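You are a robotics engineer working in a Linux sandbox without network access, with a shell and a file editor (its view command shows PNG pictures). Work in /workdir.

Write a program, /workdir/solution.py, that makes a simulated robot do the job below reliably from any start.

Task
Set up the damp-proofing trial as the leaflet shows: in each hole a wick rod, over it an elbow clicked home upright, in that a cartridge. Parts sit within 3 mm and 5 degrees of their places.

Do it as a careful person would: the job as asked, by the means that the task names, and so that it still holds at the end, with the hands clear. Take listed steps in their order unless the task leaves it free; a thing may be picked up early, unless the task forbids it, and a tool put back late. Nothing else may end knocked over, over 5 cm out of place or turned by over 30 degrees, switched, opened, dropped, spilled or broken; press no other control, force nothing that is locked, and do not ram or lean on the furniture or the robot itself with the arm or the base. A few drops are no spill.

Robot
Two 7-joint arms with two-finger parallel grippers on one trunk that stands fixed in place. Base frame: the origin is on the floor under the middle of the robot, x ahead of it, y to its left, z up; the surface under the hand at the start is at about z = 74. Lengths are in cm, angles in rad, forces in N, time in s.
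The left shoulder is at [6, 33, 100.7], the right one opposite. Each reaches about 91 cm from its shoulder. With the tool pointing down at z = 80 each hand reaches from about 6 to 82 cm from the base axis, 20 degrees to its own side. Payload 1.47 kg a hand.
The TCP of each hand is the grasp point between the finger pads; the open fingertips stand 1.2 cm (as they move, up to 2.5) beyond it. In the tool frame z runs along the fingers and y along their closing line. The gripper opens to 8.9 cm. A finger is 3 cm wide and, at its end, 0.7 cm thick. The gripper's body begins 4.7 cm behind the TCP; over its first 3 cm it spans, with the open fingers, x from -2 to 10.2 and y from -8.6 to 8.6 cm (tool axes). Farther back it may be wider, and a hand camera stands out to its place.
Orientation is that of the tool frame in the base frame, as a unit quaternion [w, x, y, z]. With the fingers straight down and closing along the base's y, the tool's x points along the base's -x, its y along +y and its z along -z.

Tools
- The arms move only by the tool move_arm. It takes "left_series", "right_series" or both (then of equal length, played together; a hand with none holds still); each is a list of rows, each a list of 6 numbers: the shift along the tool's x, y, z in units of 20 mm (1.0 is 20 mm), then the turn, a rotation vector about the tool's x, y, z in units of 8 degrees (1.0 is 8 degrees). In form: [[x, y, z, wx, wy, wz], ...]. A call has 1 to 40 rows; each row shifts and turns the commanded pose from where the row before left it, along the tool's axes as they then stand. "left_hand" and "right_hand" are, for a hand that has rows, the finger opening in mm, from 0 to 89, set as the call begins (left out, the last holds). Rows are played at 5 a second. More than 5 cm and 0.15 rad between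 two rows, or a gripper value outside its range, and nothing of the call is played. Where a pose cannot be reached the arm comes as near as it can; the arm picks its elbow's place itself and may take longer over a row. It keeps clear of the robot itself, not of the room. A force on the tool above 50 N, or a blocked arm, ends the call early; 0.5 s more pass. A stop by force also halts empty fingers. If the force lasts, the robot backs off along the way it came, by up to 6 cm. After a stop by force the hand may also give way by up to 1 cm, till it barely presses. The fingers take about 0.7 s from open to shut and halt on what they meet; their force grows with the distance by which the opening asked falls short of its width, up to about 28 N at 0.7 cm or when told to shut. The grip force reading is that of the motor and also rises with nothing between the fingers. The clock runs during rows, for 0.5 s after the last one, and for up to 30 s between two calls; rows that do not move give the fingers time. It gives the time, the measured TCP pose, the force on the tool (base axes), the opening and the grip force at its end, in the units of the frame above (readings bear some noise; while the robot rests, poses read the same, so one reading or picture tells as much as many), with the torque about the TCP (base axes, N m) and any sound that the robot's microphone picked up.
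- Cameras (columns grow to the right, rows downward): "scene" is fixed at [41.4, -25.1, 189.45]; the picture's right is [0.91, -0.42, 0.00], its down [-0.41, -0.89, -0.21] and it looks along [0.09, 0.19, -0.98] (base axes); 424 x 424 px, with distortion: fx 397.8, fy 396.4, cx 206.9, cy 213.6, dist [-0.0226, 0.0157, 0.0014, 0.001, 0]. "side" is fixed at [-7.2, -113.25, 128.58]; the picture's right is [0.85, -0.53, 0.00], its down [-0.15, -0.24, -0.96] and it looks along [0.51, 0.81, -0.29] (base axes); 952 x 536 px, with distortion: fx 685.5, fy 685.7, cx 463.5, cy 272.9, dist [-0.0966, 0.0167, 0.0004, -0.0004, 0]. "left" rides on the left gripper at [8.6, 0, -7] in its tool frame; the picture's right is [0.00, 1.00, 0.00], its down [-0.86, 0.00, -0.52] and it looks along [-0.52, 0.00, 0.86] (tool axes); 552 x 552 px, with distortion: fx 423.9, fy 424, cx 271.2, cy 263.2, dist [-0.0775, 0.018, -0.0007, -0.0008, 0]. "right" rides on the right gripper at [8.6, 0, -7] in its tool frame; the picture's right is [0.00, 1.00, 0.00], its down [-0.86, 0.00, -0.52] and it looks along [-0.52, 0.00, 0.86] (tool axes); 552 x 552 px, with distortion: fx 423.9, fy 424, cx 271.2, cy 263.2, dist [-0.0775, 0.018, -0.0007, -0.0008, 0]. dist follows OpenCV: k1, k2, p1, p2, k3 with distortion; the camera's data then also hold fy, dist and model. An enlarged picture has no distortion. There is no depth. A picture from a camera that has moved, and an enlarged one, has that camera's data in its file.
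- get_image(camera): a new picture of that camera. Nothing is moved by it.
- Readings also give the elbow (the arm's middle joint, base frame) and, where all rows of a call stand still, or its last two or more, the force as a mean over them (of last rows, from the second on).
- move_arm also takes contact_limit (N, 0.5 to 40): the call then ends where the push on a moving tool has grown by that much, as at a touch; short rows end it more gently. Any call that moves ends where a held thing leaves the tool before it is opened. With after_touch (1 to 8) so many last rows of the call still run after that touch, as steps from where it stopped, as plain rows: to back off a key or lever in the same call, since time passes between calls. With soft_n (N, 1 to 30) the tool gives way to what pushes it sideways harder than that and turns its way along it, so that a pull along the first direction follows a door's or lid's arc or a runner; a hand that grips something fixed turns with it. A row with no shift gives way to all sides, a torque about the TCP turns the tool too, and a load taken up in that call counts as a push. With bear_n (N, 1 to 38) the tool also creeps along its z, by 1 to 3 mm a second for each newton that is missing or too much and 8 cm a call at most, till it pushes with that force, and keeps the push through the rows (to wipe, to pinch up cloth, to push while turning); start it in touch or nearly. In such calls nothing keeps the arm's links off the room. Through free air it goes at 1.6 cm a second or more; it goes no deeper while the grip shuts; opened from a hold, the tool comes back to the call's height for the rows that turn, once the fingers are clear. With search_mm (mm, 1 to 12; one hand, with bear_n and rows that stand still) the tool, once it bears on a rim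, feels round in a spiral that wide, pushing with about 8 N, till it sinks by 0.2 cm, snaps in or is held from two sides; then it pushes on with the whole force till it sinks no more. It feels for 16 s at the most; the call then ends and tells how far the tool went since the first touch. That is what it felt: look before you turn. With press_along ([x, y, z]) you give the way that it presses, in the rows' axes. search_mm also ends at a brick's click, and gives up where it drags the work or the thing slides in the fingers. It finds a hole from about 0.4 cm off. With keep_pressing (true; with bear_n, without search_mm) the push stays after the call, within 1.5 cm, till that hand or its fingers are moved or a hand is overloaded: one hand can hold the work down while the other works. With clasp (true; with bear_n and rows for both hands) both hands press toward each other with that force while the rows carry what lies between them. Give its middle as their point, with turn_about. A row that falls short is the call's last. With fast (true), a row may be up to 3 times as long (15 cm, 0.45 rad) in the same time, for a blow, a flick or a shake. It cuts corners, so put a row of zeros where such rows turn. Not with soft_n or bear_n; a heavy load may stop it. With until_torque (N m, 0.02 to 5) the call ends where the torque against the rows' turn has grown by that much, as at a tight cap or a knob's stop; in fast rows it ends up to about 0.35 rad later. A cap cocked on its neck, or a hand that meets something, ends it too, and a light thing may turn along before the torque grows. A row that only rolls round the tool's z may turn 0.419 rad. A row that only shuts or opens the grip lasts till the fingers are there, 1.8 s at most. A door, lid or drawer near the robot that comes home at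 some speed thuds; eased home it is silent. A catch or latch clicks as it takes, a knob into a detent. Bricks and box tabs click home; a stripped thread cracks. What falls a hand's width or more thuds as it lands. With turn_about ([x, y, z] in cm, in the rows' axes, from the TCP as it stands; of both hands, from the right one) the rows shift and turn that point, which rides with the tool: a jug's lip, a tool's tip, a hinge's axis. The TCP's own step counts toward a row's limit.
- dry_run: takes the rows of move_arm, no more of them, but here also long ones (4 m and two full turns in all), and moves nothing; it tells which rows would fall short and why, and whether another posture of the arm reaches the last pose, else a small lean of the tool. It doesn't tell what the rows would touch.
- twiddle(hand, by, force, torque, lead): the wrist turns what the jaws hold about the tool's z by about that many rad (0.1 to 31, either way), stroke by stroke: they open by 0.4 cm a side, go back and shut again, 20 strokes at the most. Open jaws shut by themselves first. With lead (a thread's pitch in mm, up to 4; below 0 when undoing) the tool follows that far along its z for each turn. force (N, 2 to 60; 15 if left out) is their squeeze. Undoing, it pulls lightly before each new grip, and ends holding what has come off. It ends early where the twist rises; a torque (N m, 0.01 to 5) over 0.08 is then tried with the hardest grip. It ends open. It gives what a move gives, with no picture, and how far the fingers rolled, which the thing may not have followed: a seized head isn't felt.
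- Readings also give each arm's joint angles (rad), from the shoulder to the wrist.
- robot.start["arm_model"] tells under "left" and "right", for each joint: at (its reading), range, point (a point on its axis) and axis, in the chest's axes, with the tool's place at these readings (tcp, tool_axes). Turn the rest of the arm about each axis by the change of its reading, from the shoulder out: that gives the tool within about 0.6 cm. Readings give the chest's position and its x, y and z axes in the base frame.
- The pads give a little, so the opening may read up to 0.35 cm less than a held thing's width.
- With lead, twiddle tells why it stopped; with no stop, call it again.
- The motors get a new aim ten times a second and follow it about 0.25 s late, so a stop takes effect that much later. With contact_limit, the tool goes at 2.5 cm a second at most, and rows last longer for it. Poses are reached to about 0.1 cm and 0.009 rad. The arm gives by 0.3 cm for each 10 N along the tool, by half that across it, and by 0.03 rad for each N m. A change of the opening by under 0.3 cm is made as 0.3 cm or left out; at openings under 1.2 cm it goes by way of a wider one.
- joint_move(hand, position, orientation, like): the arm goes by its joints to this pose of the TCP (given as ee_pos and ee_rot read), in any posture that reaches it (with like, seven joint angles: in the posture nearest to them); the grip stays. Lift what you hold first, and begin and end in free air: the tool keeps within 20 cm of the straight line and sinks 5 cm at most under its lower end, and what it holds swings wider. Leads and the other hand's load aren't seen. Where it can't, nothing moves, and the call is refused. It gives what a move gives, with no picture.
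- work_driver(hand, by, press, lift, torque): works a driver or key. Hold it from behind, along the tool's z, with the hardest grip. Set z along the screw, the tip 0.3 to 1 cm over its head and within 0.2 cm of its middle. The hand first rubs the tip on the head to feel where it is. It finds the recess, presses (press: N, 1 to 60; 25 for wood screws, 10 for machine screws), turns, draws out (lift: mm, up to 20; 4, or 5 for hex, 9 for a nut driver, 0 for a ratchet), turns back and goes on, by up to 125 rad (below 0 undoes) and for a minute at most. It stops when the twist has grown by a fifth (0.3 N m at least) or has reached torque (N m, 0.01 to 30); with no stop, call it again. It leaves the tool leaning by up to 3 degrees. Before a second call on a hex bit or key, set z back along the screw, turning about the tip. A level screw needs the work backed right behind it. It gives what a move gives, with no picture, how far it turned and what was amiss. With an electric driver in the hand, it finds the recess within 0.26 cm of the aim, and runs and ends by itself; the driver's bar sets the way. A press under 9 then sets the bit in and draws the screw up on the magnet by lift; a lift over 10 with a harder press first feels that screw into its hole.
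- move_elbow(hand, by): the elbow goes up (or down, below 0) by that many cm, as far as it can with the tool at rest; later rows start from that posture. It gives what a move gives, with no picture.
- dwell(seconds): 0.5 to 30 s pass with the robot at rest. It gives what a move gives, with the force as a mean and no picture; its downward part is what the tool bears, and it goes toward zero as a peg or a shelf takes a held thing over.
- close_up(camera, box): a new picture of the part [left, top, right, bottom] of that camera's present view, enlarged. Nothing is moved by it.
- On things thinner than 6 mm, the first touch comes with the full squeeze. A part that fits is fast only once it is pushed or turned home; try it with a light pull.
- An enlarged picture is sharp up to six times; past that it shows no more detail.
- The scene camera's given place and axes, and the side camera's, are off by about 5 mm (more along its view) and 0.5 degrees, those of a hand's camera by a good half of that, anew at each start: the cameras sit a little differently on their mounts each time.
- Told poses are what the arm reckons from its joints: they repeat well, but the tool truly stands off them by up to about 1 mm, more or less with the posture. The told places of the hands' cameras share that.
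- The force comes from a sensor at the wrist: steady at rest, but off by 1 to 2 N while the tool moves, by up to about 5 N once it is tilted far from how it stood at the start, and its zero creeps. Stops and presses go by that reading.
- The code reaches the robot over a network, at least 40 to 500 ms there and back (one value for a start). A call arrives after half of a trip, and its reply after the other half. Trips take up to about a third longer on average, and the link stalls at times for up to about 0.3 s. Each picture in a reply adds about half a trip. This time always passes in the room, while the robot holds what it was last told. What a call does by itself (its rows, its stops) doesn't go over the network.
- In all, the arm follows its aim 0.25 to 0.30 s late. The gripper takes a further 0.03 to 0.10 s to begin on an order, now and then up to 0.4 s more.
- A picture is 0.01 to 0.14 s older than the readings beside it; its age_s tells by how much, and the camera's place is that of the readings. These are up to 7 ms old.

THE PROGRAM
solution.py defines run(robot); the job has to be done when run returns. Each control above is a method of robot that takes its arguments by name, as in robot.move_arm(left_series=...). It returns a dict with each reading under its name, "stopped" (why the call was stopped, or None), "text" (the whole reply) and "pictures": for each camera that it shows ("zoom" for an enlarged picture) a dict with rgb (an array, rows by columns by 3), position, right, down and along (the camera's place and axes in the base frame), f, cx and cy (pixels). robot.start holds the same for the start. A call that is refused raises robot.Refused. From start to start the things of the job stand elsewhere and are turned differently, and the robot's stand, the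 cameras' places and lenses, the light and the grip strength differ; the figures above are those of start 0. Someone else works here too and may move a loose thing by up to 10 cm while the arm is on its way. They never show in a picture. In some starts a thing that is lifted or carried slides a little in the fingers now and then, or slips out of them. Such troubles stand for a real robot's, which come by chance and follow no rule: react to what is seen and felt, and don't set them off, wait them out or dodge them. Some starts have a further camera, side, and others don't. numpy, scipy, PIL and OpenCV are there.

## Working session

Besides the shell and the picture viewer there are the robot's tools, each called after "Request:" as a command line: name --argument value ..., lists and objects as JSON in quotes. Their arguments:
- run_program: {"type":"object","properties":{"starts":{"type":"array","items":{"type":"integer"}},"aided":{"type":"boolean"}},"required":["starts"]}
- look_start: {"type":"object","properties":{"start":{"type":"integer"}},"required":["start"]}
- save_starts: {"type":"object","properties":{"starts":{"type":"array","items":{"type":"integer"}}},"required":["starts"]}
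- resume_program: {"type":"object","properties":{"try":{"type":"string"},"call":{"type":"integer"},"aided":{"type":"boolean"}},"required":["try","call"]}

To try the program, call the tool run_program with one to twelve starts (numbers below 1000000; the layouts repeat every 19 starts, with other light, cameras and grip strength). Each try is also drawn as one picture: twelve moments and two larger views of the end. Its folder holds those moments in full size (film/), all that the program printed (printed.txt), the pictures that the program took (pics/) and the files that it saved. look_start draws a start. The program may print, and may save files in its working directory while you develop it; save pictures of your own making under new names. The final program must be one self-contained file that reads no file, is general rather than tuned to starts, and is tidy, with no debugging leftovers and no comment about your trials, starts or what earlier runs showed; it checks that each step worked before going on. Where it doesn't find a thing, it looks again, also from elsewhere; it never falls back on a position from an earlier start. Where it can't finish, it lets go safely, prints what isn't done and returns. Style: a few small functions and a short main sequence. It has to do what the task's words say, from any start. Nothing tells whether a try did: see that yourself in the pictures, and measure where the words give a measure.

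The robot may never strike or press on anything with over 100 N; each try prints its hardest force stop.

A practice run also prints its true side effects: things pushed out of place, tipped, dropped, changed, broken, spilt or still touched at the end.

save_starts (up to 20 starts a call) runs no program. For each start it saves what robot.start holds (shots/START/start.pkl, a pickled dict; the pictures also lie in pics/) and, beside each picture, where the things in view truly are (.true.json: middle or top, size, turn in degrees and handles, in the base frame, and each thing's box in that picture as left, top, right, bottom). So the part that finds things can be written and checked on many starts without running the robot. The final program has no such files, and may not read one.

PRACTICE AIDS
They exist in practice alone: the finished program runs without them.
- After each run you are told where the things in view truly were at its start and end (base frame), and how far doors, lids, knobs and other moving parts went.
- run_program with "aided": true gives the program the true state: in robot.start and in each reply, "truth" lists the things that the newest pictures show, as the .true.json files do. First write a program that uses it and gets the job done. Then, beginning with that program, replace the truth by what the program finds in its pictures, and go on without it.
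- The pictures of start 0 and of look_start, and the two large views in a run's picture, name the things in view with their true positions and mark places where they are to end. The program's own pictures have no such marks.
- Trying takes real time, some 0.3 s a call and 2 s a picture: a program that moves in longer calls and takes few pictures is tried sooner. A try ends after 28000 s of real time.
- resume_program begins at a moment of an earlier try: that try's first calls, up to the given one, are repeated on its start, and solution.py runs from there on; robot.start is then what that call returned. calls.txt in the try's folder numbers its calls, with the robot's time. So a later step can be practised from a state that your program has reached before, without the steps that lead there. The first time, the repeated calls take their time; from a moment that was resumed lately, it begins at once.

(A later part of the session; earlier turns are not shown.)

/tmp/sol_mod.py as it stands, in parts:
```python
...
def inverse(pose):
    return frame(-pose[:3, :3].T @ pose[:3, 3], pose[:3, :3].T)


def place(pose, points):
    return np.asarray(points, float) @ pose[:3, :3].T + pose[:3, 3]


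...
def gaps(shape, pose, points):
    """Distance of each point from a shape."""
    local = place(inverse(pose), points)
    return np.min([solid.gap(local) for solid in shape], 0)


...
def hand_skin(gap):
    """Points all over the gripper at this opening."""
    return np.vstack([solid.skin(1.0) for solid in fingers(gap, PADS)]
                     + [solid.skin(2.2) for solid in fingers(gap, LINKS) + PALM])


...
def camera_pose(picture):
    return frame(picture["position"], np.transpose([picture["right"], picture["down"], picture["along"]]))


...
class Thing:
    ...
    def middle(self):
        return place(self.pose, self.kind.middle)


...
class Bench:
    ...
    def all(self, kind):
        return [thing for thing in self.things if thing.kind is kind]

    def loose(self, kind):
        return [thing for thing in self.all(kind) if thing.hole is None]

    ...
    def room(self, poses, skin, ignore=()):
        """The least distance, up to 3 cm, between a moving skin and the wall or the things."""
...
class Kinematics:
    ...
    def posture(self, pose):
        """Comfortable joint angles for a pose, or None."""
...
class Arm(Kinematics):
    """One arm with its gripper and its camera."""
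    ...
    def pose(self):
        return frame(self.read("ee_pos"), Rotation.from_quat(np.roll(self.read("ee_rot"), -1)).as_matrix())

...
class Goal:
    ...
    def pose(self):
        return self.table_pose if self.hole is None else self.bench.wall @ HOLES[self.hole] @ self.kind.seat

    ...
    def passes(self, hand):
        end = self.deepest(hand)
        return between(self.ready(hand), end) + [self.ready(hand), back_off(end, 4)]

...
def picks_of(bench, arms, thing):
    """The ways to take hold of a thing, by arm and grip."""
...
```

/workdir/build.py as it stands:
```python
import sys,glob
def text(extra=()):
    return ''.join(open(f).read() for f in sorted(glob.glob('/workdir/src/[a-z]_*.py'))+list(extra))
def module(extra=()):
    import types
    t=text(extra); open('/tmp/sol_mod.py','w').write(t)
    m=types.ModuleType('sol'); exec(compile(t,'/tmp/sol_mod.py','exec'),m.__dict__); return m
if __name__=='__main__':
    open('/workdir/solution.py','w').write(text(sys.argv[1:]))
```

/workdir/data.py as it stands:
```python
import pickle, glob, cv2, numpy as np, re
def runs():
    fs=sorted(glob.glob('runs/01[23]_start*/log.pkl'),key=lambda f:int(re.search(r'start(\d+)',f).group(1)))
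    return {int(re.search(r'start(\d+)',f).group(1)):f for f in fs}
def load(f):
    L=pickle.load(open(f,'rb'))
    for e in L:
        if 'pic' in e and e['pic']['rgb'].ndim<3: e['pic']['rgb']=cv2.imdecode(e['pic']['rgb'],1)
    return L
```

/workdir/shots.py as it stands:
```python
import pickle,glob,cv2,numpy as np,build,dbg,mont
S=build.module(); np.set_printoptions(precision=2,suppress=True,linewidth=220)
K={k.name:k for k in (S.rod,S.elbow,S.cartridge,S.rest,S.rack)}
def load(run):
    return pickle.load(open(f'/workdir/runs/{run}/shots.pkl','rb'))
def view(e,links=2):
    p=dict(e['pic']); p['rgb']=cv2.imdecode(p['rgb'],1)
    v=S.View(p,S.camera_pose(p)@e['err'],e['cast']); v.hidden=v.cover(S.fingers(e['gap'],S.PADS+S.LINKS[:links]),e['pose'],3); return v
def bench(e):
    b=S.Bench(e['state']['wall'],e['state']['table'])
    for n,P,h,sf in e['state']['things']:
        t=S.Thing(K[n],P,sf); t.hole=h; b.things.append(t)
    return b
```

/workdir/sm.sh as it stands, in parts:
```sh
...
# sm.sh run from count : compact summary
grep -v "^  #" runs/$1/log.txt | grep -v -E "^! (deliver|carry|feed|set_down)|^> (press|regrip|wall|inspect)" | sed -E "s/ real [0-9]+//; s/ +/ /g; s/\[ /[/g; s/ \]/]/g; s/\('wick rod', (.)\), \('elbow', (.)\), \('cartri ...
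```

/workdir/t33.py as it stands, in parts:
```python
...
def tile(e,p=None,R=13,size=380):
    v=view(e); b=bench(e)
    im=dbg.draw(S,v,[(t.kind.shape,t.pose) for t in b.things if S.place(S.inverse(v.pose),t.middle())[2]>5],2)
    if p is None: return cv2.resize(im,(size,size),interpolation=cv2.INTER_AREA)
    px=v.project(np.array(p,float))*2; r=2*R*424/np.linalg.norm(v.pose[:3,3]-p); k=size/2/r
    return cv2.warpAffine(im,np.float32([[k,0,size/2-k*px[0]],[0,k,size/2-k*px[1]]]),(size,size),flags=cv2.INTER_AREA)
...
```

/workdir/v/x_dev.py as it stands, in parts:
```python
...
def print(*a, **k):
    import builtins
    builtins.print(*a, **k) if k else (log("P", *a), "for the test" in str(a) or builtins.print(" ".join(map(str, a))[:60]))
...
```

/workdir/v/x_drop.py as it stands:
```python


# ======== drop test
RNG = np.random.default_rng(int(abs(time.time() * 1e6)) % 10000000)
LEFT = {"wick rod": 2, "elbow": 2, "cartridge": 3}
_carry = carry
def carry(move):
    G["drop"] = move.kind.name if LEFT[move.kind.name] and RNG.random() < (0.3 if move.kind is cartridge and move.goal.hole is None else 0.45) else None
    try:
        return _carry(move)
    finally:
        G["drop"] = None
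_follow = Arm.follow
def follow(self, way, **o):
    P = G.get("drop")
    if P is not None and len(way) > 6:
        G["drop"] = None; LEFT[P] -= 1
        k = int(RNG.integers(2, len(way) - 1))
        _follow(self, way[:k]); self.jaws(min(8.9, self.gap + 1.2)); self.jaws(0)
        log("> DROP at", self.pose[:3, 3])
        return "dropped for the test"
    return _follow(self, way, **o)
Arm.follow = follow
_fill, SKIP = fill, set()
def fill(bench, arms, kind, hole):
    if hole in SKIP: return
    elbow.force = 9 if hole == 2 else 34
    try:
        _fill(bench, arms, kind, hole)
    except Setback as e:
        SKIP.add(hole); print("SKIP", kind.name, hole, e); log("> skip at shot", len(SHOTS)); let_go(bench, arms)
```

```bash
sleep 200; cat /tmp/t11.txt | cut -c1-200; pgrep -f t11.py
```

```text
19 [60.78  3.14] -0.13 [-28. -65.] [47. 65.] {'wick rod': [0.23, 0.8], 'cartridge': [0.32, 0], 'elbow': [0.33, 1.2], 'wick rest': [0.33, 0], 'rack': [0.21, 0]} 15.9
20 [50.84 12.98] 0.39 [-27. -65.] [48. 64.] {'wick rod': [0.24, 0.4], 'cartridge': [0.11, 0], 'elbow': [0.25, 0.6], 'wick rest': [0.2, 0], 'rack': [0.19, 0]} 13.8
21 [55.86  2.99] -0.03 [-27. -65.] [48. 64.] {'wick rod': [0.2, 0.6], 'cartridge': [0.21, 0], 'elbow': [0.12, 1.0], 'wick rest': [0.06, 0], 'rack': [0.13, 0]} 13.9
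     MISS fluid cartridge [68.4, -9.2, 81.2]
22 [60.83 12.93] 0.1 [-27. -65.] [48. 64.] {'wick rod': [0.21, 0.3], 'cartridge': [0.19, 0], 'elbow': [0.15, 0.4], 'wick rest': [0.12, 0], 'rack': [0.15, 0]} 12.6
25 [50.89  3.15] -0.33 [-27. -64.] [48. 65.] {'wick rod': [0.31, 0.2], 'cartridge': [0.17, 0], 'elbow': [0.2, 0.9], 'wick rest': [0.19, 0], 'rack': [0.21, 0]} 15.1
26 [50.94  2.9 ] 0.42 [-27. -65.] [48. 64.] {'wick rod': [0.27, 0.1], 'cartridge': [0.26, 0], 'elbow': [0.15, 0.8], 'wick rest': [0.09, 0], 'rack': [0.11, 0]} 12.2
27 [55.73 -2.08] 0.65 [-27. -64.] [48. 64.] {'wick rod': [0.12, 0.4], 'cartridge': [0.09, 0], 'elbow': [0.39, 0.9], 'wick rest': [0.13, 0], 'rack': [0.36, 0]} 12.3
29 [60.87 17.94] -0.07 [-27. -65.] [48. 60.] {'wick rod': [0.06, 0.1], 'cartridge': [0.31, 0], 'elbow': [0.1, 1.7], 'wick rest': [0.13, 0], 'rack': [0.12, 0]} 11.5
     MISS fluid cartridge [76.1, 3.1, 81.2]
30 [45.85 -2.06] 0.06 [-27. -65.] [48. 64.] {'wick rod': [0.13, 0.1], 'cartridge': [0.13, 0], 'elbow': [0.09, 0.8], 'rack': [0.07, 0], 'wick rest': [0.07, 0]} 13.8
     MISS leaflet [80.7, -2.5, 99.3]
31 [50.86 12.93] 0.29 [-27. -65.] [48. 64.] {'wick rod': [0.17, 0.4], 'cartridge': [0.15, 0], 'elbow': [0.14, 0.4], 'wick rest': [0.17, 0], 'rack': [0.18, 0]} 9.9
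33 [55.77 -1.71] -0.03 [-27. -65.] [47. 65.] {'wick rod': [0.35, 0.6], 'cartridge': [0.36, 0], 'elbow': [0.26, 1.0], 'wick rest': [0.32, 0], 'rack': [0.26, 0]} 11.6
36 [61.02  8.03] -0.35 [-28. -64.] [48. 64.] {'wick rod': [0.17, 0.5], 'cartridge': [0.11, 0], 'elbow': [0.26, 0.8], 'wick rest': [0.15, 0], 'rack': [0.17, 0]} 11.7
37 [55.83 -2.  ] 0.2 [-27. -64.] [48. 64.] {'wick rod': [0.12, 0.6], 'cartridge': [0.18, 0], 'elbow': [0.12, 0.7], 'wick rest': [0.15, 0], 'rack': [0.19, 0]} 11.0
```

```bash
cd /workdir; python3 build.py v/x_dev.py v/x_drop.py && python3 -c "import solution" && rm -f log.txt
```

```text
(no output)
```

Request:
run_program --starts '[1,2,3,6,7,10,13,17]' --aided true

```text
start 1: the program ran to its end; ended at 1900 s after 968 calls; force stops 0; side effects: feed cartridge3 on the floor; feed cartridge0 was dropped, not set down; feed cartridge3 was dropped, not set down; feed cartridge2 was dropped, not set down; picture: runs/025_start1/film.png
truly, at the start (base frame, cm): wick rod middle [30.8, 29.1, 76.0], turned -74.0 degrees; fluid cartridge middle [27.3, -25.9, 81.2], turned 77.0 degrees; wick rod middle [32.1, 24.7, 76.0], turned -74.0 degrees; fluid cartridge middle [44.6, 1.1, 81.2], turned -161.0 degrees; wick rod middle [33.3, 20.5, 76.0], turned -74.0 degrees; fluid cartridge middle [44.8, -22.1, 81.6], turned -89.0 degrees; wick rod middle [34.5, 16.2, 76.0], turned -74.0 degrees; fluid cartridge middle [41.4, -30.4, 81.2], turned 124.0 degrees; wick rod middle [35.7, 11.9, 76.0], turned -74.0 degrees; fluid cartridge middle [44.8, -11.1, 81.2], turned -66.0 degrees; feed elbow middle [34.4, 58.0, 76.5], turned -63.0 degrees; feed elbow middle [30.9, 46.2, 76.5], turned -95.0 degrees; feed elbow middle [38.8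, 36.8, 76.5], turned -105.0 degrees; feed elbow middle [44.8, 51.2, 76.5], turned -86.0 degrees; feed elbow middle [40.4, 45.6, 76.5], turned -97.0 degrees; wick rest middle [33.3, 20.5, 74.9], turned -74.0 degrees
truly, at the end (base frame, cm): wick rod middle [53.8, -7.0, 80.9], turned -90.0 degrees; fluid cartridge middle [46.4, 32.9, 89.5], turned 156.0 degrees; wick rod middle [53.8, 3.0, 80.9], turned -90.0 degrees; fluid cartridge middle [46.3, 3.0, 89.5], turned -176.0 degrees; wick rod middle [53.8, 33.0, 80.9], turned -90.0 degrees; fluid cartridge middle [46.3, 23.0, 89.5], turned -43.0 degrees; wick rod middle [53.8, 13.0, 80.9], turned 90.0 degrees; fluid cartridge middle [33.7, 14.3, 2.1], turned 114.0 degrees; wick rod middle [53.8, 23.0, 80.9], turned -90.0 degrees; fluid cartridge middle [46.3, 13.0, 89.5], turned -51.0 degrees; feed elbow middle [35.1, 18.6, 76.0], turned -16.0 degrees; feed elbow middle [48.5, 3.0, 82.3], turned -90.0 degrees; feed elbow middle [48.5, 33.0, 82.3], turned -90.0 degrees; feed elbow middle [48.5, 13.0, 82.3], turned -90.0 degrees; feed elbow middle [48.5, 23.0, 82.3], turned -90.0 degrees
Setback: stopped in row 4 (right hand): the held thing left 
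Setback: the elbow is not where it was
SKIP elbow 0 no elbow can be taken

start 2: the program ran to its end; ended at 1651 s after 946 calls; force stops 0; side effects: none; picture: runs/025_start2/film.png
truly, at the start (base frame, cm): wick rod middle [39.4, 14.7, 76.0], turned -101.0 degrees; fluid cartridge middle [43.2, -14.8, 81.2], turned 63.0 degrees; wick rod middle [38.5, 10.3, 76.0], turned -101.0 degrees; fluid cartridge middle [35.2, -17.4, 81.2], turned -39.0 degrees; wick rod middle [37.7, 6.0, 76.0], turned -101.0 degrees; fluid cartridge middle [68.4, -9.2, 81.2], turned -88.0 degrees; wick rod middle [36.8, 1.6, 76.0], turned -101.0 degrees; fluid cartridge middle [45.1, -8.3, 76.1], turned 91.0 degrees; wick rod middle [35.9, -2.8, 76.0], turned -101.0 degrees; fluid cartridge middle [46.3, -41.0, 81.2], turned -60.0 degrees; feed elbow middle [45.1, 49.6, 76.5], turned -111.0 degrees; feed elbow middle [37.8, 37.7, 76.5], turned -74.0 degrees; feed elbow middle [41.2, 25.9, 76.5], turned -99.0 degrees; feed elbow middle [58.8, 41.0, 76.5], turned -73.0 degrees; feed elbow middle [49.4, 32.0, 76.5], turned -102.0 degrees; wick rest middle [37.7, 5.9, 74.9], turned -101.0 degrees
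truly, at the end (base frame, cm): wick rod middle [58.7, -7.0, 80.9], turned -90.0 degrees; fluid cartridge middle [51.3, 12.9, 89.5], turned 78.0 degrees; wick rod middle [58.8, -17.0, 80.9], turned 90.0 degrees; fluid cartridge middle [49.3, -51.3, 76.1], turned -55.0 degrees; wick rod middle [58.7, 3.0, 80.9], turned -90.0 degrees; fluid cartridge middle [51.2, 22.9, 89.5], turned -39.0 degrees; wick rod middle [58.8, 13.0, 80.9], turned -90.0 degrees; fluid cartridge middle [51.3, -7.1, 89.5], turned -79.0 degrees; wick rod middle [58.8, 23.0, 80.9], turned -90.0 degrees; fluid cartridge middle [51.3, 3.1, 89.5], turned -16.0 degrees; feed elbow middle [53.5, -7.0, 82.3], turned -90.0 degrees; feed elbow middle [53.5, 23.0, 82.3], turned -90.0 degrees; feed elbow middle [53.5, 13.0, 82.3], turned -90.0 degrees; feed elbow middle [53.5, 3.0, 82.3], turned -90.0 degrees; feed elbow middle [44.0, 16.8, 75.6], turned -128.0 degrees
Setback: it found no way there; nothing moved
SKIP elbow 0 no elbow can be taken

start 3: the program ran to its end; ended at 1918 s after 1093 calls; force stops 0; side effects: none; picture: runs/025_start3/film.png
truly, at the start (base frame, cm): wick rod middle [45.6, 12.4, 76.0], turned -92.0 degrees; fluid cartridge middle [55.8, 6.8, 81.2], turned 33.0 degrees; wick rod middle [45.4, 7.9, 76.0], turned -92.0 degrees; fluid cartridge middle [46.2, -14.4, 81.2], turned 8.0 degrees; wick rod middle [45.2, 3.5, 76.0], turned -92.0 degrees; fluid cartridge middle [53.5, -11.4, 81.2], turned -6.0 degrees; wick rod middle [45.1, -1.0, 76.0], turned -92.0 degrees; fluid cartridge middle [44.6, -31.9, 81.2], turned 90.0 degrees; wick rod middle [44.9, -5.5, 76.0], turned -92.0 degrees; fluid cartridge middle [65.7, -17.4, 81.2], turned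 33.0 degrees; feed elbow middle [50.8, 58.6, 76.5], turned -60.0 degrees; feed elbow middle [40.5, 49.4, 76.5], turned -116.0 degrees; feed elbow middle [40.8, 36.3, 76.5], turned -103.0 degrees; feed elbow middle [64.6, 54.5, 76.5], turned -77.0 degrees; feed elbow middle [60.1, 44.4, 76.5], turned -76.0 degrees; cartridge block middle [54.0, -23.0, 75.4], turned -90.0 degrees
truly, at the end (base frame, cm): wick rod middle [63.8, 33.0, 80.9], turned 90.0 degrees; fluid cartridge middle [78.7, -5.5, 76.1], turned -14.0 degrees; wick rod middle [63.6, 3.0, 80.9], turned -90.0 degrees; fluid cartridge middle [56.3, 13.1, 89.5], turned 22.0 degrees; wick rod middle [63.8, 23.0, 80.9], turned -90.0 degrees; fluid cartridge middle [67.2, -34.9, 81.2], turned -39.0 degrees; wick rod middle [63.8, -7.0, 80.9], turned -90.0 degrees; fluid cartridge middle [56.3, 32.9, 89.5], turned 150.0 degrees; wick rod middle [63.8, 13.0, 80.9], turned -90.0 degrees; fluid cartridge middle [56.2, 23.0, 89.5], turned 16.0 degrees; feed elbow middle [41.2, 44.4, 77.6], turned 179.0 degrees; feed elbow middle [58.5, 33.0, 82.3], turned -90.0 degrees; feed elbow middle [58.5, 13.0, 82.3], turned -90.0 degrees; feed elbow middle [43.5, 42.4, 75.4], turned 127.0 degrees; feed elbow middle [58.5, 23.0, 82.3], turned -90.0 degrees
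Setback: the elbow is not where it was
SKIP elbow 1 no elbow can be taken
SKIP elbow 0 no elbow can be taken
Setback: stopped in row 13 (right hand): the held thing left

start 6: the program ran to its end; ended at 1506 s after 808 calls; force stops 0; side effects: none; picture: runs/025_start6/film.png
truly, at the start (base frame, cm): wick rod middle [39.9, 21.8, 76.0], turned -122.0 degrees; fluid cartridge middle [26.2, -35.0, 81.2], turned -172.0 degrees; wick rod middle [37.6, 18.0, 76.0], turned -122.0 degrees; fluid cartridge middle [66.9, -20.2, 81.2], turned 36.0 degrees; wick rod middle [35.3, 14.3, 76.0], turned -122.0 degrees; fluid cartridge middle [68.5, -34.8, 81.2], turned 27.0 degrees; wick rod middle [32.9, 10.5, 76.0], turned -122.0 degrees; fluid cartridge middle [55.2, -26.9, 81.2], turned 23.0 degrees; wick rod middle [30.5, 6.7, 76.0], turned -122.0 degrees; fluid cartridge middle [42.3, -18.1, 81.2], turned 153.0 degrees; feed elbow middle [43.9, 45.8, 76.5], turned -82.0 degrees; feed elbow middle [30.0, 36.4, 76.5], turned -93.0 degrees; feed elbow middle [29.8, 30.2, 76.5], turned -80.0 degrees; feed elbow middle [51.5, 40.3, 76.5], turned -96.0 degrees; feed elbow middle [40.7, 35.0, 76.5], turned -102.0 degrees; wick rest middle [35.2, 14.2, 74.9], turned -122.0 degrees
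truly, at the end (base frame, cm): wick rod middle [53.8, -17.0, 80.9], turned -90.0 degrees; fluid cartridge middle [46.3, 3.0, 89.5], turned -127.0 degrees; wick rod middle [53.8, 23.0, 80.9], turned 90.0 degrees; fluid cartridge middle [67.7, -6.4, 76.1], turned 155.0 degrees; wick rod middle [53.8, 3.0, 80.9], turned -90.0 degrees; fluid cartridge middle [46.3, 23.0, 89.5], turned 87.0 degrees; wick rod middle [53.8, 13.0, 80.9], turned -90.0 degrees; fluid cartridge middle [46.2, 13.0, 89.4], turned 68.0 degrees; wick rod middle [53.7, -7.0, 80.9], turned -90.0 degrees; fluid cartridge middle [46.3, -7.0, 89.5], turned -149.0 degrees; feed elbow middle [48.5, -7.0, 82.3], turned -90.0 degrees; feed elbow middle [48.5, 3.0, 82.3], turned -90.0 degrees; feed elbow middle [48.5, 23.0, 82.3], turned -90.0 degrees; feed elbow middle [48.5, 13.0, 82.3], turned -90.0 degrees; feed elbow middle [48.5, -17.0, 82.3], turned -90.0 degrees; cartridge block middle [44.3, -33.8, 75.4], turned -90.0 degrees
SKIP cartridge 0 no cartridge can be taken

start 7: the program ran to its end; ended at 1905 s after 907 calls; force stops 0; side effects: none; picture: runs/025_start7/film.png
truly, at the start (base frame, cm): wick rod middle [35.8, 13.7, 76.0], turned -72.0 degrees; fluid cartridge middle [29.0, -31.3, 81.2], turned 14.0 degrees; wick rod middle [37.2, 9.4, 76.0], turned -72.0 degrees; fluid cartridge middle [66.4, -5.4, 81.2], turned -33.0 degrees; wick rod middle [38.6, 5.3, 76.0], turned -72.0 degrees; fluid cartridge middle [32.1, -16.7, 81.2], turned -84.0 degrees; wick rod middle [39.9, 1.0, 76.0], turned -72.0 degrees; fluid cartridge middle [78.7, -28.2, 81.2], turned 1.0 degrees; wick rod middle [41.3, -3.3, 76.0], turned -72.0 degrees; fluid cartridge middle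 [39.6, -19.7, 81.2], turned -178.0 degrees; feed elbow middle [30.5, 44.6, 76.5], turned -116.0 degrees; feed elbow middle [42.5, 27.5, 76.5], turned -87.0 degrees; feed elbow middle [32.2, 35.4, 76.5], turned -113.0 degrees; feed elbow middle [55.8, 35.7, 76.5], turned -94.0 degrees; feed elbow middle [46.6, 36.3, 76.5], turned -83.0 degrees; wick rest middle [38.6, 5.2, 74.9], turned -72.0 degrees
truly, at the end (base frame, cm): wick rod middle [53.8, 23.0, 80.9], turned -90.0 degrees; fluid cartridge middle [46.2, 13.0, 89.4], turned 59.0 degrees; wick rod middle [53.8, 13.0, 80.9], turned -90.0 degrees; fluid cartridge middle [46.3, 23.0, 89.5], turned -3.0 degrees; wick rod middle [53.8, -7.0, 80.9], turned -90.0 degrees; fluid cartridge middle [46.3, 3.0, 89.5], turned -66.0 degrees; wick rod middle [53.8, 3.0, 80.9], turned -90.0 degrees; fluid cartridge middle [78.7, -28.2, 81.2], turned 1.0 degrees; wick rod middle [53.8, -17.0, 80.9], turned -90.0 degrees; fluid cartridge middle [46.3, -7.0, 89.5], turned -158.0 degrees; feed elbow middle [48.5, 13.0, 82.3], turned -90.0 degrees; feed elbow middle [48.5, 23.0, 82.3], turned -90.0 degrees; feed elbow middle [48.5, 3.0, 82.3], turned -90.0 degrees; feed elbow middle [46.9, -16.9, 76.5], turned -97.0 degrees; feed elbow middle [48.5, -7.0, 82.3], turned -90.0 degrees
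Setback: out of reach
Setback: a part has gone from its place
Setback: the elbow is not where it was
Setback: the elbow has left the fingers
SKIP elbow 0 no elbow can be taken

start 10: the program ran to its end; ended at 1518 s after 814 calls; force stops 0; side effects: none; picture: runs/025_start10/film.png
truly, at the start (base frame, cm): wick rod middle [41.2, 29.3, 76.0], turned -89.0 degrees; fluid cartridge middle [77.4, -12.0, 81.2], turned -129.0 degrees; wick rod middle [41.3, 24.8, 76.0], turned -89.0 degrees; fluid cartridge middle [55.5, 23.3, 81.2], turned -158.0 degrees; wick rod middle [41.3, 20.5, 76.0], turned -89.0 degrees; fluid cartridge middle [76.1, 3.1, 81.2], turned 83.0 degrees; wick rod middle [41.4, 16.0, 76.0], turned -89.0 degrees; fluid cartridge middle [55.9, 12.4, 81.2], turned 114.0 degrees; wick rod middle [41.5, 11.5, 76.0], turned -89.0 degrees; fluid cartridge middle [54.1, -29.1, 81.2], turned -103.0 degrees; feed elbow middle [45.9, 62.0, 76.5], turned -119.0 degrees; feed elbow middle [43.8, 38.4, 76.5], turned -118.0 degrees; feed elbow middle [43.7, 48.1, 76.5], turned -89.0 degrees; feed elbow middle [66.4, 59.6, 76.5], turned -120.0 degrees; feed elbow middle [54.9, 46.1, 76.5], turned -73.0 degrees; cartridge block middle [54.0, -18.0, 75.4], turned -90.0 degrees
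truly, at the end (base frame, cm): wick rod middle [63.8, 38.0, 80.9], turned 90.0 degrees; fluid cartridge middle [56.2, 18.0, 89.4], turned -97.0 degrees; wick rod middle [63.8, 18.0, 80.9], turned -90.0 degrees; fluid cartridge middle [56.2, 8.0, 89.5], turned -177.0 degrees; wick rod middle [63.8, -2.0, 80.9], turned -90.0 degrees; fluid cartridge middle [56.3, 38.0, 89.5], turned 113.0 degrees; wick rod middle [63.8, 8.0, 80.9], turned -90.0 degrees; fluid cartridge middle [56.3, -2.0, 89.5], turned 114.0 degrees; wick rod middle [63.8, 28.0, 80.9], turned -90.0 degrees; fluid cartridge middle [56.3, 28.0, 89.5], turned -58.0 degrees; feed elbow middle [58.5, 18.0, 82.3], turned -90.0 degrees; feed elbow middle [58.5, -2.0, 82.3], turned -90.0 degrees; feed elbow middle [58.5, 8.0, 82.3], turned -90.0 degrees; feed elbow middle [58.5, 28.0, 82.3], turned -90.0 degrees; feed elbow middle [58.5, 38.0, 82.3], turned -90.0 degrees

start 13: the program ran to its end; ended at 1258 s after 780 calls; force stops 0; side effects: none; picture: runs/025_start13/film.png
truly, at the start (base frame, cm): wick rod middle [29.6, 9.6, 76.0], turned -90.0 degrees; fluid cartridge middle [43.6, -4.4, 81.2], turned 113.0 degrees; wick rod middle [29.6, 5.1, 76.0], turned -90.0 degrees; fluid cartridge middle [37.8, -32.8, 81.2], turned -166.0 degrees; wick rod middle [29.6, 0.7, 76.0], turned -90.0 degrees; fluid cartridge middle [62.6, -31.1, 81.2], turned 53.0 degrees; wick rod middle [29.6, -3.8, 76.0], turned -90.0 degrees; fluid cartridge middle [62.3, -17.6, 81.2], turned -89.0 degrees; wick rod middle [29.6, -8.3, 76.0], turned -90.0 degrees; fluid cartridge middle [39.7, 9.0, 81.2], turned 72.0 degrees; feed elbow middle [38.0, 58.7, 76.5], turned -82.0 degrees; feed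 elbow middle [27.7, 46.3, 76.5], turned -66.0 degrees; feed elbow middle [38.7, 27.7, 76.5], turned -55.0 degrees; feed elbow middle [29.8, 36.1, 76.5], turned -113.0 degrees; feed elbow middle [49.4, 46.0, 76.5], turned -92.0 degrees; wick rest middle [29.6, 0.7, 74.9], turned -90.0 degrees
truly, at the end (base frame, cm): wick rod middle [48.8, 33.0, 80.9], turned -90.0 degrees; fluid cartridge middle [41.3, 3.0, 89.4], turned 113.0 degrees; wick rod middle [48.8, 23.0, 80.9], turned -90.0 degrees; fluid cartridge middle [41.3, 13.0, 89.5], turned -121.0 degrees; wick rod middle [48.8, 13.0, 80.9], turned -90.0 degrees; fluid cartridge middle [41.3, -7.0, 89.5], turned 83.0 degrees; wick rod middle [48.8, 3.0, 80.9], turned -90.0 degrees; fluid cartridge middle [41.4, 23.1, 89.5], turned -26.0 degrees; wick rod middle [48.8, -7.0, 80.9], turned 90.0 degrees; fluid cartridge middle [41.3, 32.9, 89.5], turned 100.0 degrees; feed elbow middle [43.5, 33.0, 82.3], turned -90.0 degrees; feed elbow middle [43.5, 3.0, 82.3], turned -90.0 degrees; feed elbow middle [43.5, 23.0, 82.3], turned -90.0 degrees; feed elbow middle [43.5, 13.0, 82.3], turned -90.0 degrees; feed elbow middle [43.5, -7.0, 82.3], turned -90.0 degrees
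Setback: the elbow is not where it was
Setback: the cartridge is not where it was

start 17: the program ran to its end; ended at 1176 s after 712 calls; force stops 0; side effects: none; picture: runs/025_start17/film.png
truly, at the start (base frame, cm): wick rod middle [46.7, 21.5, 76.0], turned -109.0 degrees; fluid cartridge middle [58.2, -37.0, 81.2], turned 31.0 degrees; wick rod middle [45.2, 17.2, 76.0], turned -109.0 degrees; fluid cartridge middle [45.9, -40.4, 81.2], turned -29.0 degrees; wick rod middle [43.8, 13.1, 76.0], turned -109.0 degrees; fluid cartridge middle [55.6, -4.8, 81.2], turned 103.0 degrees; wick rod middle [42.4, 8.8, 76.0], turned -109.0 degrees; fluid cartridge middle [51.8, -15.9, 81.2], turned -48.0 degrees; wick rod middle [40.9, 4.5, 76.0], turned -109.0 degrees; fluid cartridge middle [74.4, -31.7, 81.2], turned -13.0 degrees; feed elbow middle [53.9, 56.6, 76.5], turned -84.0 degrees; feed elbow middle [41.8, 46.1, 76.5], turned -103.0 degrees; feed elbow middle [41.2, 34.4, 76.5], turned -78.0 degrees; feed elbow middle [57.8, 46.9, 76.5], turned -60.0 degrees; feed elbow middle [54.2, 38.6, 76.5], turned -110.0 degrees; wick rest middle [43.8, 13.0, 74.9], turned -109.0 degrees
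truly, at the end (base frame, cm): wick rod middle [63.8, 28.0, 80.9], turned 90.0 degrees; fluid cartridge middle [56.3, 27.9, 89.5], turned 91.0 degrees; wick rod middle [63.8, -2.0, 80.9], turned -90.0 degrees; fluid cartridge middle [56.2, 17.9, 89.5], turned 31.0 degrees; wick rod middle [63.7, 8.0, 80.9], turned -90.0 degrees; fluid cartridge middle [56.3, 8.0, 89.5], turned 110.0 degrees; wick rod middle [63.8, 18.0, 80.9], turned -90.0 degrees; fluid cartridge middle [56.4, -2.0, 89.5], turned 8.0 degrees; wick rod middle [63.8, -12.0, 80.9], turned -90.0 degrees; fluid cartridge middle [56.3, -12.0, 89.5], turned 40.0 degrees; feed elbow middle [58.5, -2.0, 82.3], turned -90.0 degrees; feed elbow middle [58.5, -12.0, 82.3], turned -90.0 degrees; feed elbow middle [58.5, 28.0, 82.3], turned -90.0 degrees; feed elbow middle [58.5, 18.0, 82.3], turned -90.0 degrees; feed elbow middle [58.5, 8.0, 82.3], turned -90.0 degrees
Setback: no room at the wick rod
Setback: the elbow has slid too far in the fingers
```

```bash
cd /workdir; for s in 1 2 3 7 6; do echo "--- $s"; grep -n -E "^== |^P |^> (DROP|skip|locate)" runs/025_start$s/log.txt | grep -B9 -m1 -A1 "SKIP" | sed -E 's/ +/ /g; s/ real [0-9]+//; s/ ft .*//' | cut -c1-180; done; cat t33.py t30.py
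```

```text
--- 1
415:== t676 left elbow at [40.52 45.61 76.56] -> 3 grip 0 [-7.1 4. 0. ] [0.1 4. 0. ] open 4.35 4.35
440:== t722 left elbow at [34.49 58.06 76.55] -> 2 grip 0 [27.2 4. -0. ] [0.1 4. 0. ] open 4.35 4.35
457:> DROP at [40.2 16.25 82.57]
460:P Setback: dropped for the test
474:> locate elbow 3 shot 69 known propped True est-true [-0.02 0.01 0.13] axis [ 0.99 0.01 -0.1 ] true [39.6, 12.3, 76.5] yaw 106.0 tilt 84
476:== t788 left elbow at [52.19 44.97 76.55] -> [44.62 46.96 75.17] grip 14 [-86.4 45. -0. ] [-89.9 45. -0. ] open 4.7 4.7
497:== t819 left elbow at [46.91 46.97 76.55] -> 2 grip 0 [0.1 4. 0. ] [0.1 4. 0. ] open 4.35 4.35
534:== t883 left elbow at [33.96 43.98 75.36] -> [34.72 -1.06 75.17] grip 16 [ 95.9 -42.1 0.7] [90.1 45. 0. ] open 4.7 4.7
556:== t922 left elbow at [37. -1.05 76.55] -> 1 grip 0 [0.1 4. 0. ] [0.1 4. 0. ] open 4.35 4.35
742:P SKIP elbow 0 no elbow can be taken
743:> skip at shot 123
--- 2
435:== t677 left elbow at [58.86 40.94 76.55] -> 4 grip 0 [16.2 4. -0. ] [-0. 4. 0.] open 4.35 4.35
450:> DROP at [53.18 40.98 82.46]
453:P Setback: dropped for the test
467:> locate elbow 3 shot 64 known propped False est-true [ 0.02 -0.05 -0. ] axis [ 0.97 0.26 -0. ] true [52.9, 41.5, 76.5] yaw -75.0 tilt 90
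469:== t731 left elbow at [37.78 37.59 76.55] -> 4 grip 0 [16.4 4. -0. ] [-0. 4. 0.] open 4.35 4.35
494:== t770 left elbow at [41.19 25.82 76.55] -> 3 grip 0 [-8.4 4. 0. ] [-0. 4. 0.] open 4.35 4.35
521:== t812 left elbow at [52.81 41.53 76.55] -> 2 grip 0 [15.8 4. -0. ] [-0. 4. 0.] open 4.35 4.35
559:== t866 left elbow at [45.08 49.44 76.55] -> 1 grip 0 [-20.9 4. 0. ] [-0. 4. 0.] open 4.35 4.35
621:> locate cartridge 3 shot 84 known propped False est-true [-0.05 0.1 -0. ] axis [-0.81 -0.58 0. ] true [49.3, -51.3, 76.1] yaw -55.0 tilt 90
770:P SKIP elbow 0 no elbow can be taken
771:> skip at shot 121
--- 3
502:> locate elbow 3 shot 75 known propped False est-true [ 0.17 0.09 -0.13] axis [-0.79 -0.61 0. ] true [43.5, 42.4, 75.4] yaw 127.0 tilt 90
504:== t761 left elbow at [60.25 44.71 76.55] -> [46.67 25. 75.17] grip 14 [-75.9 45. -0. ] [-90. 45. -0.1] open 4.7 4.7
525:== t792 left elbow at [48.95 25. 76.55] -> 3 grip 0 [-0. 3.9 -0. ] [-0. 3.9 -0. ] open 4.35 4.35
535:P Setback: the elbow is not where it was
546:> locate elbow 3 shot 83 known propped True est-true [0.21 0.09 0.03] axis [ 1. -0.05 -0. ] true [53.1, 33.7, 76.5] yaw -93.0 tilt 90
548:== t827 left elbow at [53.29 33.79 76.58] -> [44.67 25. 75.17] grip 6 [147.2 1. -1.2] [150. 0. 0.] open 4.7 4.7
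570:== t856 left elbow at [46.95 25. 76.55] -> 3 grip 0 [-0. 3.9 -0. ] [-0. 3.9 -0. ] open 4.35 4.35
596:== t891 left elbow at [40.94 36.45 76.55] -> [42.67 25. 75.17] grip 8 [-162.3 -0. -0. ] [-150. 0.1 -0. ] open 4.7 4.7
620:== t924 left elbow at [44.95 25. 76.55] -> 2 grip 0 [-0. 3.9 -0. ] [-0. 3.9 -0. ] open 4.35 4.35
828:P SKIP elbow 1 no elbow can be taken
829:> skip at shot 137
--- 7
537:== t963 left elbow at [28.82 21.68 76.56] -> 1 grip 0 [9.4 4. 0. ] [0.1 3.9 0.1] open 4.35 4.35
563:== t1010 left elbow at [55.88 35.7 76.55] -> [ 36.69 -17.07 75.17] grip 15 [ 86.2 -45. -0. ] [ 90.1 -44.9 0.1] open 4.7 4.7
586:== t1049 left elbow at [ 38.98 -17.07 76.55] -> 0 grip 0 [0.1 3.9 0.1] [0.1 3.9 0.1] open 4.35 4.35
602:> DROP at [ 39.02 -17.17 82.6 ]
605:P Setback: dropped for the test
619:> locate elbow 3 shot 92 known propped False est-true [0.13 0.02 0. ] axis [0.99 0.15 0. ] true [38.9, -11.5, 76.5] yaw -81.0 tilt 90
621:== t1102 left elbow at [ 39.01 -11.48 76.55] -> 0 grip 0 [8.5 4. 0. ] [0.1 3.9 0.1] open 4.35 4.35
649:P Setback: the elbow has left the fingers
664:> locate elbow 3 shot 99 known propped False est-true [-0.01 0.11 -0. ] axis [ 0.99 -0.12 0. ] true [46.9, -16.9, 76.5] yaw -97.0 tilt 90
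837:P SKIP elbow 0 no elbow can be taken
838:> skip at shot 141
--- 6
508:== t814 right cartridge at [ 68.44 -34.87 81.24] -> 4 grip 2 [180. -15. 0.] [-120.1 -14.9 -0. ] open 6.2 6.2
542:== t862 right cartridge at [ 55.14 -26.89 81.24] -> 3 grip 0 [90. -0. 0.] [134.9 0. 0.1] open 6.2 6.2
575:== t908 right cartridge at [ 26.36 -34.81 81.24] -> 2 grip 0 [165. 0. 0.] [-150.1 0.1 0. ] open 6.2 6.2
607:== t950 right cartridge at [ 42.75 -47.06 81.23] -> 1 grip 0 [149.8 0. -0. ] [-150.1 0.1 0. ] open 6.2 6.2
623:> DROP at [ 45.5 -15.55 100.71]
626:P Setback: dropped for the test
632:> DROP at [ 44.94 -47. 97.31]
649:> locate cartridge 3 shot 85 known propped False est-true [ 0.06 -0.09 0.04] axis [-0. -0. 1.] true [44.4, -47.0, 81.2] yaw 151.0 tilt 0
651:== t1008 right cartridge at [ 44.46 -47.09 81.22] -> 1 grip 0 [-75. 0. 0.] [-15.1 -0. -0. ] open 6.2 6.2
853:P SKIP cartridge 0 no cartridge can be taken
854:> skip at shot 131
from shots import *
import sys
# t33.py run shot:x,y,z ... -> crops with the known things drawn
def tile(e,p=None,R=13,size=380):
    v=view(e); b=bench(e)
    im=dbg.draw(S,v,[(t.kind.shape,t.pose) for t in b.things if S.place(S.inverse(v.pose),t.middle())[2]>5],2)
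    if p is None: return cv2.resize(im,(size,size),interpolation=cv2.INTER_AREA)
    px=v.project(np.array(p,float))*2; r=2*R*424/np.linalg.norm(v.pose[:3,3]-p); k=size/2/r
    return cv2.warpAffine(im,np.float32([[k,0,size/2-k*px[0]],[0,k,size/2-k*px[1]]]),(size,size),flags=cv2.INTER_AREA)
if __name__=='__main__':
    ims=[]; sh=None
    for a in sys.argv[1:]:
        if 'start' in a: sh=load(a); p=None
        elif ',' in a: p=np.array(eval(a),float)
        else: ims.append(tile(sh[int(a)],p))
    n=4; ims+=[ims[0]*0]*(-len(ims)%n)
    cv2.imwrite('v/o.png',np.vstack([np.hstack(ims[i:i+n]) for i in range(0,len(ims),n)]))
from shots import *
import sys,t14
run=sys.argv[1]; k=K[sys.argv[2]]; hole=int(sys.argv[3])
sh=load(run); b=bench(sh[-1])
class Rb: start=pickle.load(open(f'shots/{run.split("start")[1]}/start.pkl','rb'))
arms=[S.Arm(Rb,n) for n in ('left','right')]
t=b.loose(k)[0]
for (arm,g),st in S.picks_of(b,arms,t).items():
    for s in st:
        if s.opening: print(arm.name,k.grips.index(g),round(s.winding),s.opening,end=' | ')
print()
goal=S.Goal(b,k,b.wall@S.HOLES[hole]@k.seat,hole)
print(S.move_aside(b,arms,t), S.move_aside(b,arms,t,goal), [p[:2,3].round().tolist() for p in S.free_spots(b,t,t.middle(),False)[:6]])
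for (arm,g),st in list(S.picks_of(b,arms,t).items())[:8]:
    for s in st:
        hs=S.hand_skin(g.width)
        print(arm.name,k.grips.index(g),round(s.winding),'shut',round(b.room([s.pose],hs,[t]),2),'minz',round(S.place(s.pose,hs)[:,2].min(),2),'open',[round(b.room(s.passes(),S.hand_skin(round(g.width+o,1)),[t]),2) for o in (2,1)],arm.posture(s.pose) is not None)
```

```bash
cd /workdir; cat > t39.py <<'E'
from shots import *
import sys,t33
def near_view(sh,last,p):
    best=None
    for i in range(max(0,last-30),last):
        e=sh[i]; c=S.camera_pose(e['pic']); q=S.place(S.inverse(c),p)
        if q[2]>5 and abs(q[0]/q[2])<0.4 and -0.45<q[1]/q[2]<0.15 and S.gaps(S.WALL,e['state']['wall'],np.linspace(p,c[:3,3],30)).min()>0.3:
            if best is None or q[2]<best[0]: best=(q[2],i)
    return best[1] if best else last-1
CASES=[('025_start1',123,S.elbow,0),('025_start2',121,S.elbow,0),('025_start3',137,S.elbow,1),('025_start7',141,S.elbow,0),('025_start6',131,S.cartridge,0)]
def setup(run,shot):
    sh=load(run); b=bench(sh[shot-1])
    class Rb: start=pickle.load(open(f'shots/{int(run.split("start")[1])%19}/start.pkl','rb'))
    return sh,b,[S.Arm(Rb,n) for n in ('left','right')]
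if __name__=='__main__':
    ims=[]
    for run,shot,k,hole in CASES:
        sh,b,arms=setup(run,shot); print(run,[(len(b.all(x))) for x in S.PARTS])
        for t in b.loose(k):
            print('  ',t.middle(),'x',t.pose[:3,0],'z',t.pose[:3,2],[(a.name[0],k.grips.index(g)) for (a,g),st in S.picks_of(b,arms,t).items() for s in st if s.opening])
        p=b.loose(k)[0].middle() if b.loose(k) else np.array([67.7,-6.4,76.1]); ims.append(t33.tile(sh[near_view(sh,shot,p)],p,11,320))
    cv2.imwrite('v/o.png',np.hstack(ims))
E
python3 t39.py
```

```text
025_start1 [5, 5, 5]
   [39.64 12.29 76.61] x [ 0.99  0.01 -0.1 ] z [-0.03 -0.94 -0.35] []
025_start2 [5, 5, 5]
   [44.19 16.6  75.28] x [ 0.79 -0.62 -0.  ] z [-0.62 -0.79  0.05] []
025_start3 [5, 5, 5]
   [41.24 44.63 77.59] x [-0. -0.  1.] z [0.02 1.   0.  ] []
   [43.53 42.62 75.28] x [-0.79 -0.61 -0.  ] z [-0.61  0.79  0.05] []
025_start7 [5, 5, 5]
   [ 46.83 -16.87  76.55] x [ 0.99 -0.14 -0.  ] z [0. 0. 1.] []
025_start6 [5, 5, 5]
   [67.73 -6.43 76.1 ] x [-0. -0. -1.] z [ 0.41  0.91 -0.  ] []
```

View /workdir/v/o.png

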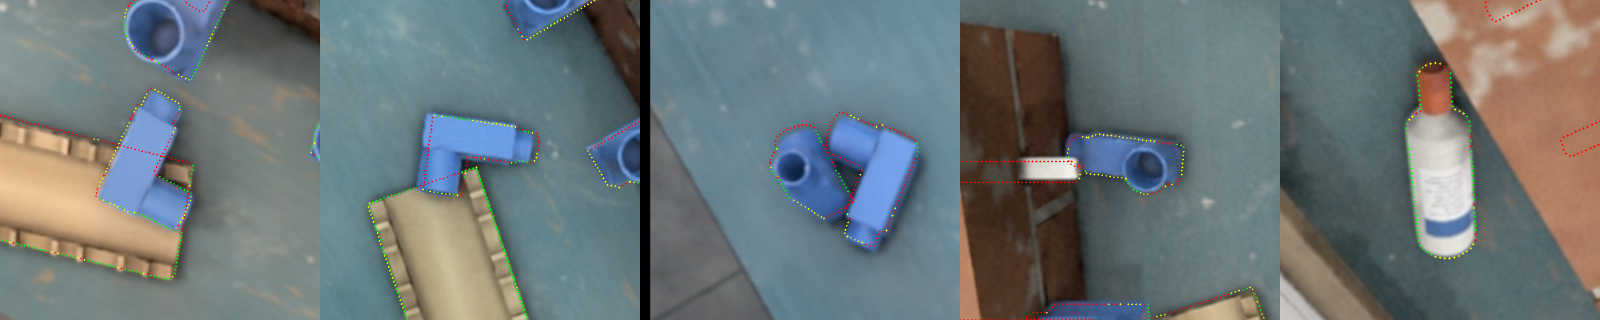

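```bash
cd /workdir; cat > t40.py <<'E'
from t39 import *
for run,shot,k,hole in CASES:
    sh,b,arms=setup(run,shot); print(run)
    for t in b.loose(k):
        out=[]
        for (a,g),st in S.picks_of(b,arms,t).items():
            for s in st:
                hs=S.hand_skin(g.width)
                out.append((round(min(b.room([s.pose],hs,[t]),b.room(s.passes(),S.hand_skin(round(g.width+1,1)),[t])),2),a.name[0],k.grips.index(g),round(b.room([s.pose],hs,[t]),2),round(S.place(s.pose,hs)[:,2].min()-74,2),round(max(map(a.stretch,s.passes()))),a.posture(s.pose) is not None))
        print('  ',t.middle(),len(out),[tuple(float(x) if isinstance(x,np.floating) else x for x in o) for o in sorted(out,reverse=True)[:4]])
E
python3 t40.py; sed -n '640,650p' runs/025_start7/log.txt | sed -E 's/ +/ /g; s/ j3,7.*\] / /' | cut -c1-220
```

```text
025_start1
   [39.64 12.29 76.61] 8 [(0.08, 'r', 24, 0.08, 1.05, 41, True), (0.08, 'r', 22, 0.08, 1.05, 41, True), (0.08, 'l', 24, 0.08, 1.05, 42, True), (0.08, 'l', 22, 0.08, 1.05, 42, True)]
025_start2
   [44.19 16.6  75.28] 12 [(-0.3, 'r', 24, -0.19, 0.74, 56, True), (-0.3, 'r', 22, -0.19, 0.74, 56, True), (-0.3, 'l', 24, -0.19, 0.74, 33, True), (-0.3, 'l', 22, -0.19, 0.74, 33, True)]
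025_start3
   [41.24 44.63 77.59] 2 [(0.02, 'l', 18, 0.33, 2.25, 43, True), (0.02, 'l', 17, 0.33, 1.74, 43, True)]
   [43.53 42.62 75.28] 6 [(-0.72, 'l', 23, -0.51, 0.56, 33, True), (-0.72, 'l', 21, -0.51, 0.56, 33, True), (-0.75, 'l', 24, -0.7, 0.74, 34, True), (-0.75, 'l', 22, -0.7, 0.74, 34, True)]
025_start7
   [ 46.83 -16.87  76.55] 34 [(-0.05, 'r', 16, 0.44, 2.1, 29, True), (-0.05, 'r', 13, 0.44, 2.62, 29, True), (-0.61, 'r', 10, -0.26, 2.88, 36, True), (-0.61, 'r', 4, -0.38, 2.88, 36, True)]
025_start6
   [67.73 -6.43 76.1 ] 67 [(-1.65, 'r', 15, -1.65, 1.1, 60, True), (-1.68, 'r', 17, -1.68, -0.2, 55, True), (-1.86, 'r', 16, -1.86, 1.1, 60, True), (-1.92, 'r', 13, -1.87, -0.2, 57, True)]
 #579 t1138 l 3 [ 46.51 -17.12 82.62] [-0.5 2.6 0.1] F [-22.4 5.9 5.6] T [0.1 0.34 0.11] g 0.0 
 #580 t1139 l 3 [ 46.49 -17.18 82.62] [0. 3.1 0.3] F [-26.8 4.3 3.6] T [0.04 0.46 0.08] g 0.0 
 #581 t1141 l 2 [ 46.49 -17.17 82.61] [-0.2 3.1 -0.1] F [-29.6 3. 2.6] T [0. 0.54 0.06] g 0.0 
 #582 t1142 l 2 [ 46.49 -17.16 82.61] [-0.5 3.1 0.1] F [-32.9 3.7 2.8] T [-0.03 0.61 0.07] g 0.0 
 #583 t1143 l 2 [ 46.51 -17.16 82.61] [-0.6 2.9 0.1] F [-37. 4.9 4.1] T [0.01 0.67 0.1 ] g 0.0 
 #584 t1145 l 2 [ 46.47 -17.02 82.55] [0. 3.7 0.2] F [-2.2 0. 0.6] T [-0.05 -0.03 0.01] g 0.0 
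> press left 2.23 False 
! feed: the elbow has left the fingers
! deliver: the elbow has left the fingers
P Setback: the elbow has left the fingers
 #586 t1147 l 12 [ 46.51 -16.95 86.58] [0.1 3.7 0.2] F [-0.4 0.5 0. ] T [-0.08 -0.06 0. ] g 0.0 stopped in row 3 (left hand): the held thing left the tool; the commanded pose is now the measured one
```

```bash
cd /workdir; sed -n '621,641p' runs/025_start7/log.txt | sed -E 's/ +/ /g; s/ j3,7.*\] / /' | cut -c1-230; grep -n "^P " runs/025_start*/log.txt | grep -v "for the test" | cut -c1-190
```

```text
== t1102 real 921 left elbow at [ 39.01 -11.48 76.55] -> 0 grip 0 [8.5 4. 0. ] [0.1 3.9 0.1] open 4.35 4.35
 #562 t1109 l J [ 38.69 -11.49 95.74] [8.6 4.1 0.1] F [-0.2 0.4 0.4] T [-0.06 -0.02 0. ] g 8.88 
 #563 t1111 l 3 [ 38.7 -11.49 95.74] [8.6 4.1 0. ] F [-0.4 0.3 0.6] T [-0.05 -0.04 0. ] g 4.32 
 #564 shot 92 check_pick
> pick est-true [0.08 0.03 0. ] axis [0.99 0.15 0. ] true [38.9, -11.5, 76.5] yaw -81.0 tilt 90 ft [74.0, 79.1]
 #566 t1116 l 10 [ 38.66 -11.52 83.71] [8.6 4. 0. ] F [0.1 0. 0.3] T [-0.03 0.01 0.01] g 4.32 
 #567 shot 93 check_pick
> pick est-true [0.08 0.04 0.01] axis [0.99 0.16 0. ] true [38.9, -11.5, 76.5] yaw -81.0 tilt 90 ft [74.0, 79.1]
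 #568 t1118 l 1 [ 38.68 -11.56 82.79] [9.1 4. 0. ] F [-0.4 0.4 0.4] T [-0.06 -0.06 0.01] g 4.32 
 #569 t1121 l 6 [ 39.07 -11.43 76.76] [9.1 4. 0.1] F [-0.1 0.3 0.5] T [-0.05 -0.01 0.02] g 4.32 
 #570 t1123 l 3 [ 39.08 -11.42 76.79] [9.1 4.1 0. ] F [-0.2 0.2 0.5] T [-0.02 -0.02 0.02] g 2.4 
 #571 t1125 l 5 [ 39.13 -11.43 79.25] [9.1 4.1 0. ] F [-0.4 0.2 0.2] T [-0.03 -0.06 0.01] g 2.4 
 #573 t1128 l 8 [ 42.44 -16.94 82.52] [0. 4.1 0.1] F [-0.3 0.1 0.1] T [-0.02 -0.03 0.01] g 2.4 
 #574 shot 94 gauge_grip
> grip shift [ 0.03 -0. -0.03] turn [ 0.01 -0.39 -0.04] est-true [ 0.06 -0.04 -0. ] axis [1. 0. 0.01] true [42.2, -16.9, 82.3] yaw -90.0 tilt 90 ft [79.7, 84.8]
 #575 t1130 l 1 [ 42.52 -16.98 82.48] [0. 3.6 0.5] F [-0.2 0.2 0.1] T [-0.04 -0.03 0.01] g 2.4 
 #576 t1133 l 16 [ 46.47 -16.99 82.62] [-0.2 3.6 0.5] F [-3.2 0.3 1.7] T [-0.01 -0.03 0.02] g 0.0 stopped in row 11 (left hand): the held thing left the tool; the commanded pose is now the measured one
 #577 t1135 l 3 [ 46.5 -17.04 82.61] [-0.2 3.1 0.5] F [-8. 2.1 1.9] T [-0.02 0.06 0.04] g 0.0 
 #578 t1136 l 3 [ 46.51 -17.09 82.61] [-0.3 2.6 0.7] F [-15.1 4.3 4.6] T [0.11 0.23 0.1 ] g 0.0 
 #579 t1138 l 3 [ 46.51 -17.12 82.62] [-0.5 2.6 0.1] F [-22.4 5.9 5.6] T [0.1 0.34 0.11] g 0.0 
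 #580 t1139 l 3 [ 46.49 -17.18 82.62] [0. 3.1 0.3] F [-26.8 4.3 3.6] T [0.04 0.46 0.08] g 0.0 
runs/025_start1/log.txt:49:P Setback: stopped in row 4 (right hand): the held thing left the tool; the commanded pose is now the measured one
runs/025_start1/log.txt:402:P Setback: the elbow is not where it was
runs/025_start1/log.txt:742:P SKIP elbow 0 no elbow can be taken
runs/025_start13/log.txt:317:P Setback: the elbow is not where it was
runs/025_start13/log.txt:659:P Setback: the cartridge is not where it was
runs/025_start17/log.txt:207:P Setback: no room at the wick rod
runs/025_start17/log.txt:474:P Setback: the elbow has slid too far in the fingers
runs/025_start2/log.txt:97:P Setback: it found no way there; nothing moved
runs/025_start2/log.txt:770:P SKIP elbow 0 no elbow can be taken
runs/025_start3/log.txt:535:P Setback: the elbow is not where it was
runs/025_start3/log.txt:828:P SKIP elbow 1 no elbow can be taken
runs/025_start3/log.txt:1003:P SKIP elbow 0 no elbow can be taken
runs/025_start3/log.txt:1055:P Setback: stopped in row 13 (right hand): the held thing left the tool; the commanded pose is now the measured one
runs/025_start6/log.txt:853:P SKIP cartridge 0 no cartridge can be taken
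runs/025_start7/log.txt:356:P Setback: out of reach
runs/025_start7/log.txt:428:P Setback: a part has gone from its place
runs/025_start7/log.txt:521:P Setback: the elbow is not where it was
runs/025_start7/log.txt:649:P Setback: the elbow has left the fingers
runs/025_start7/log.txt:837:P SKIP elbow 0 no elbow can be taken
```

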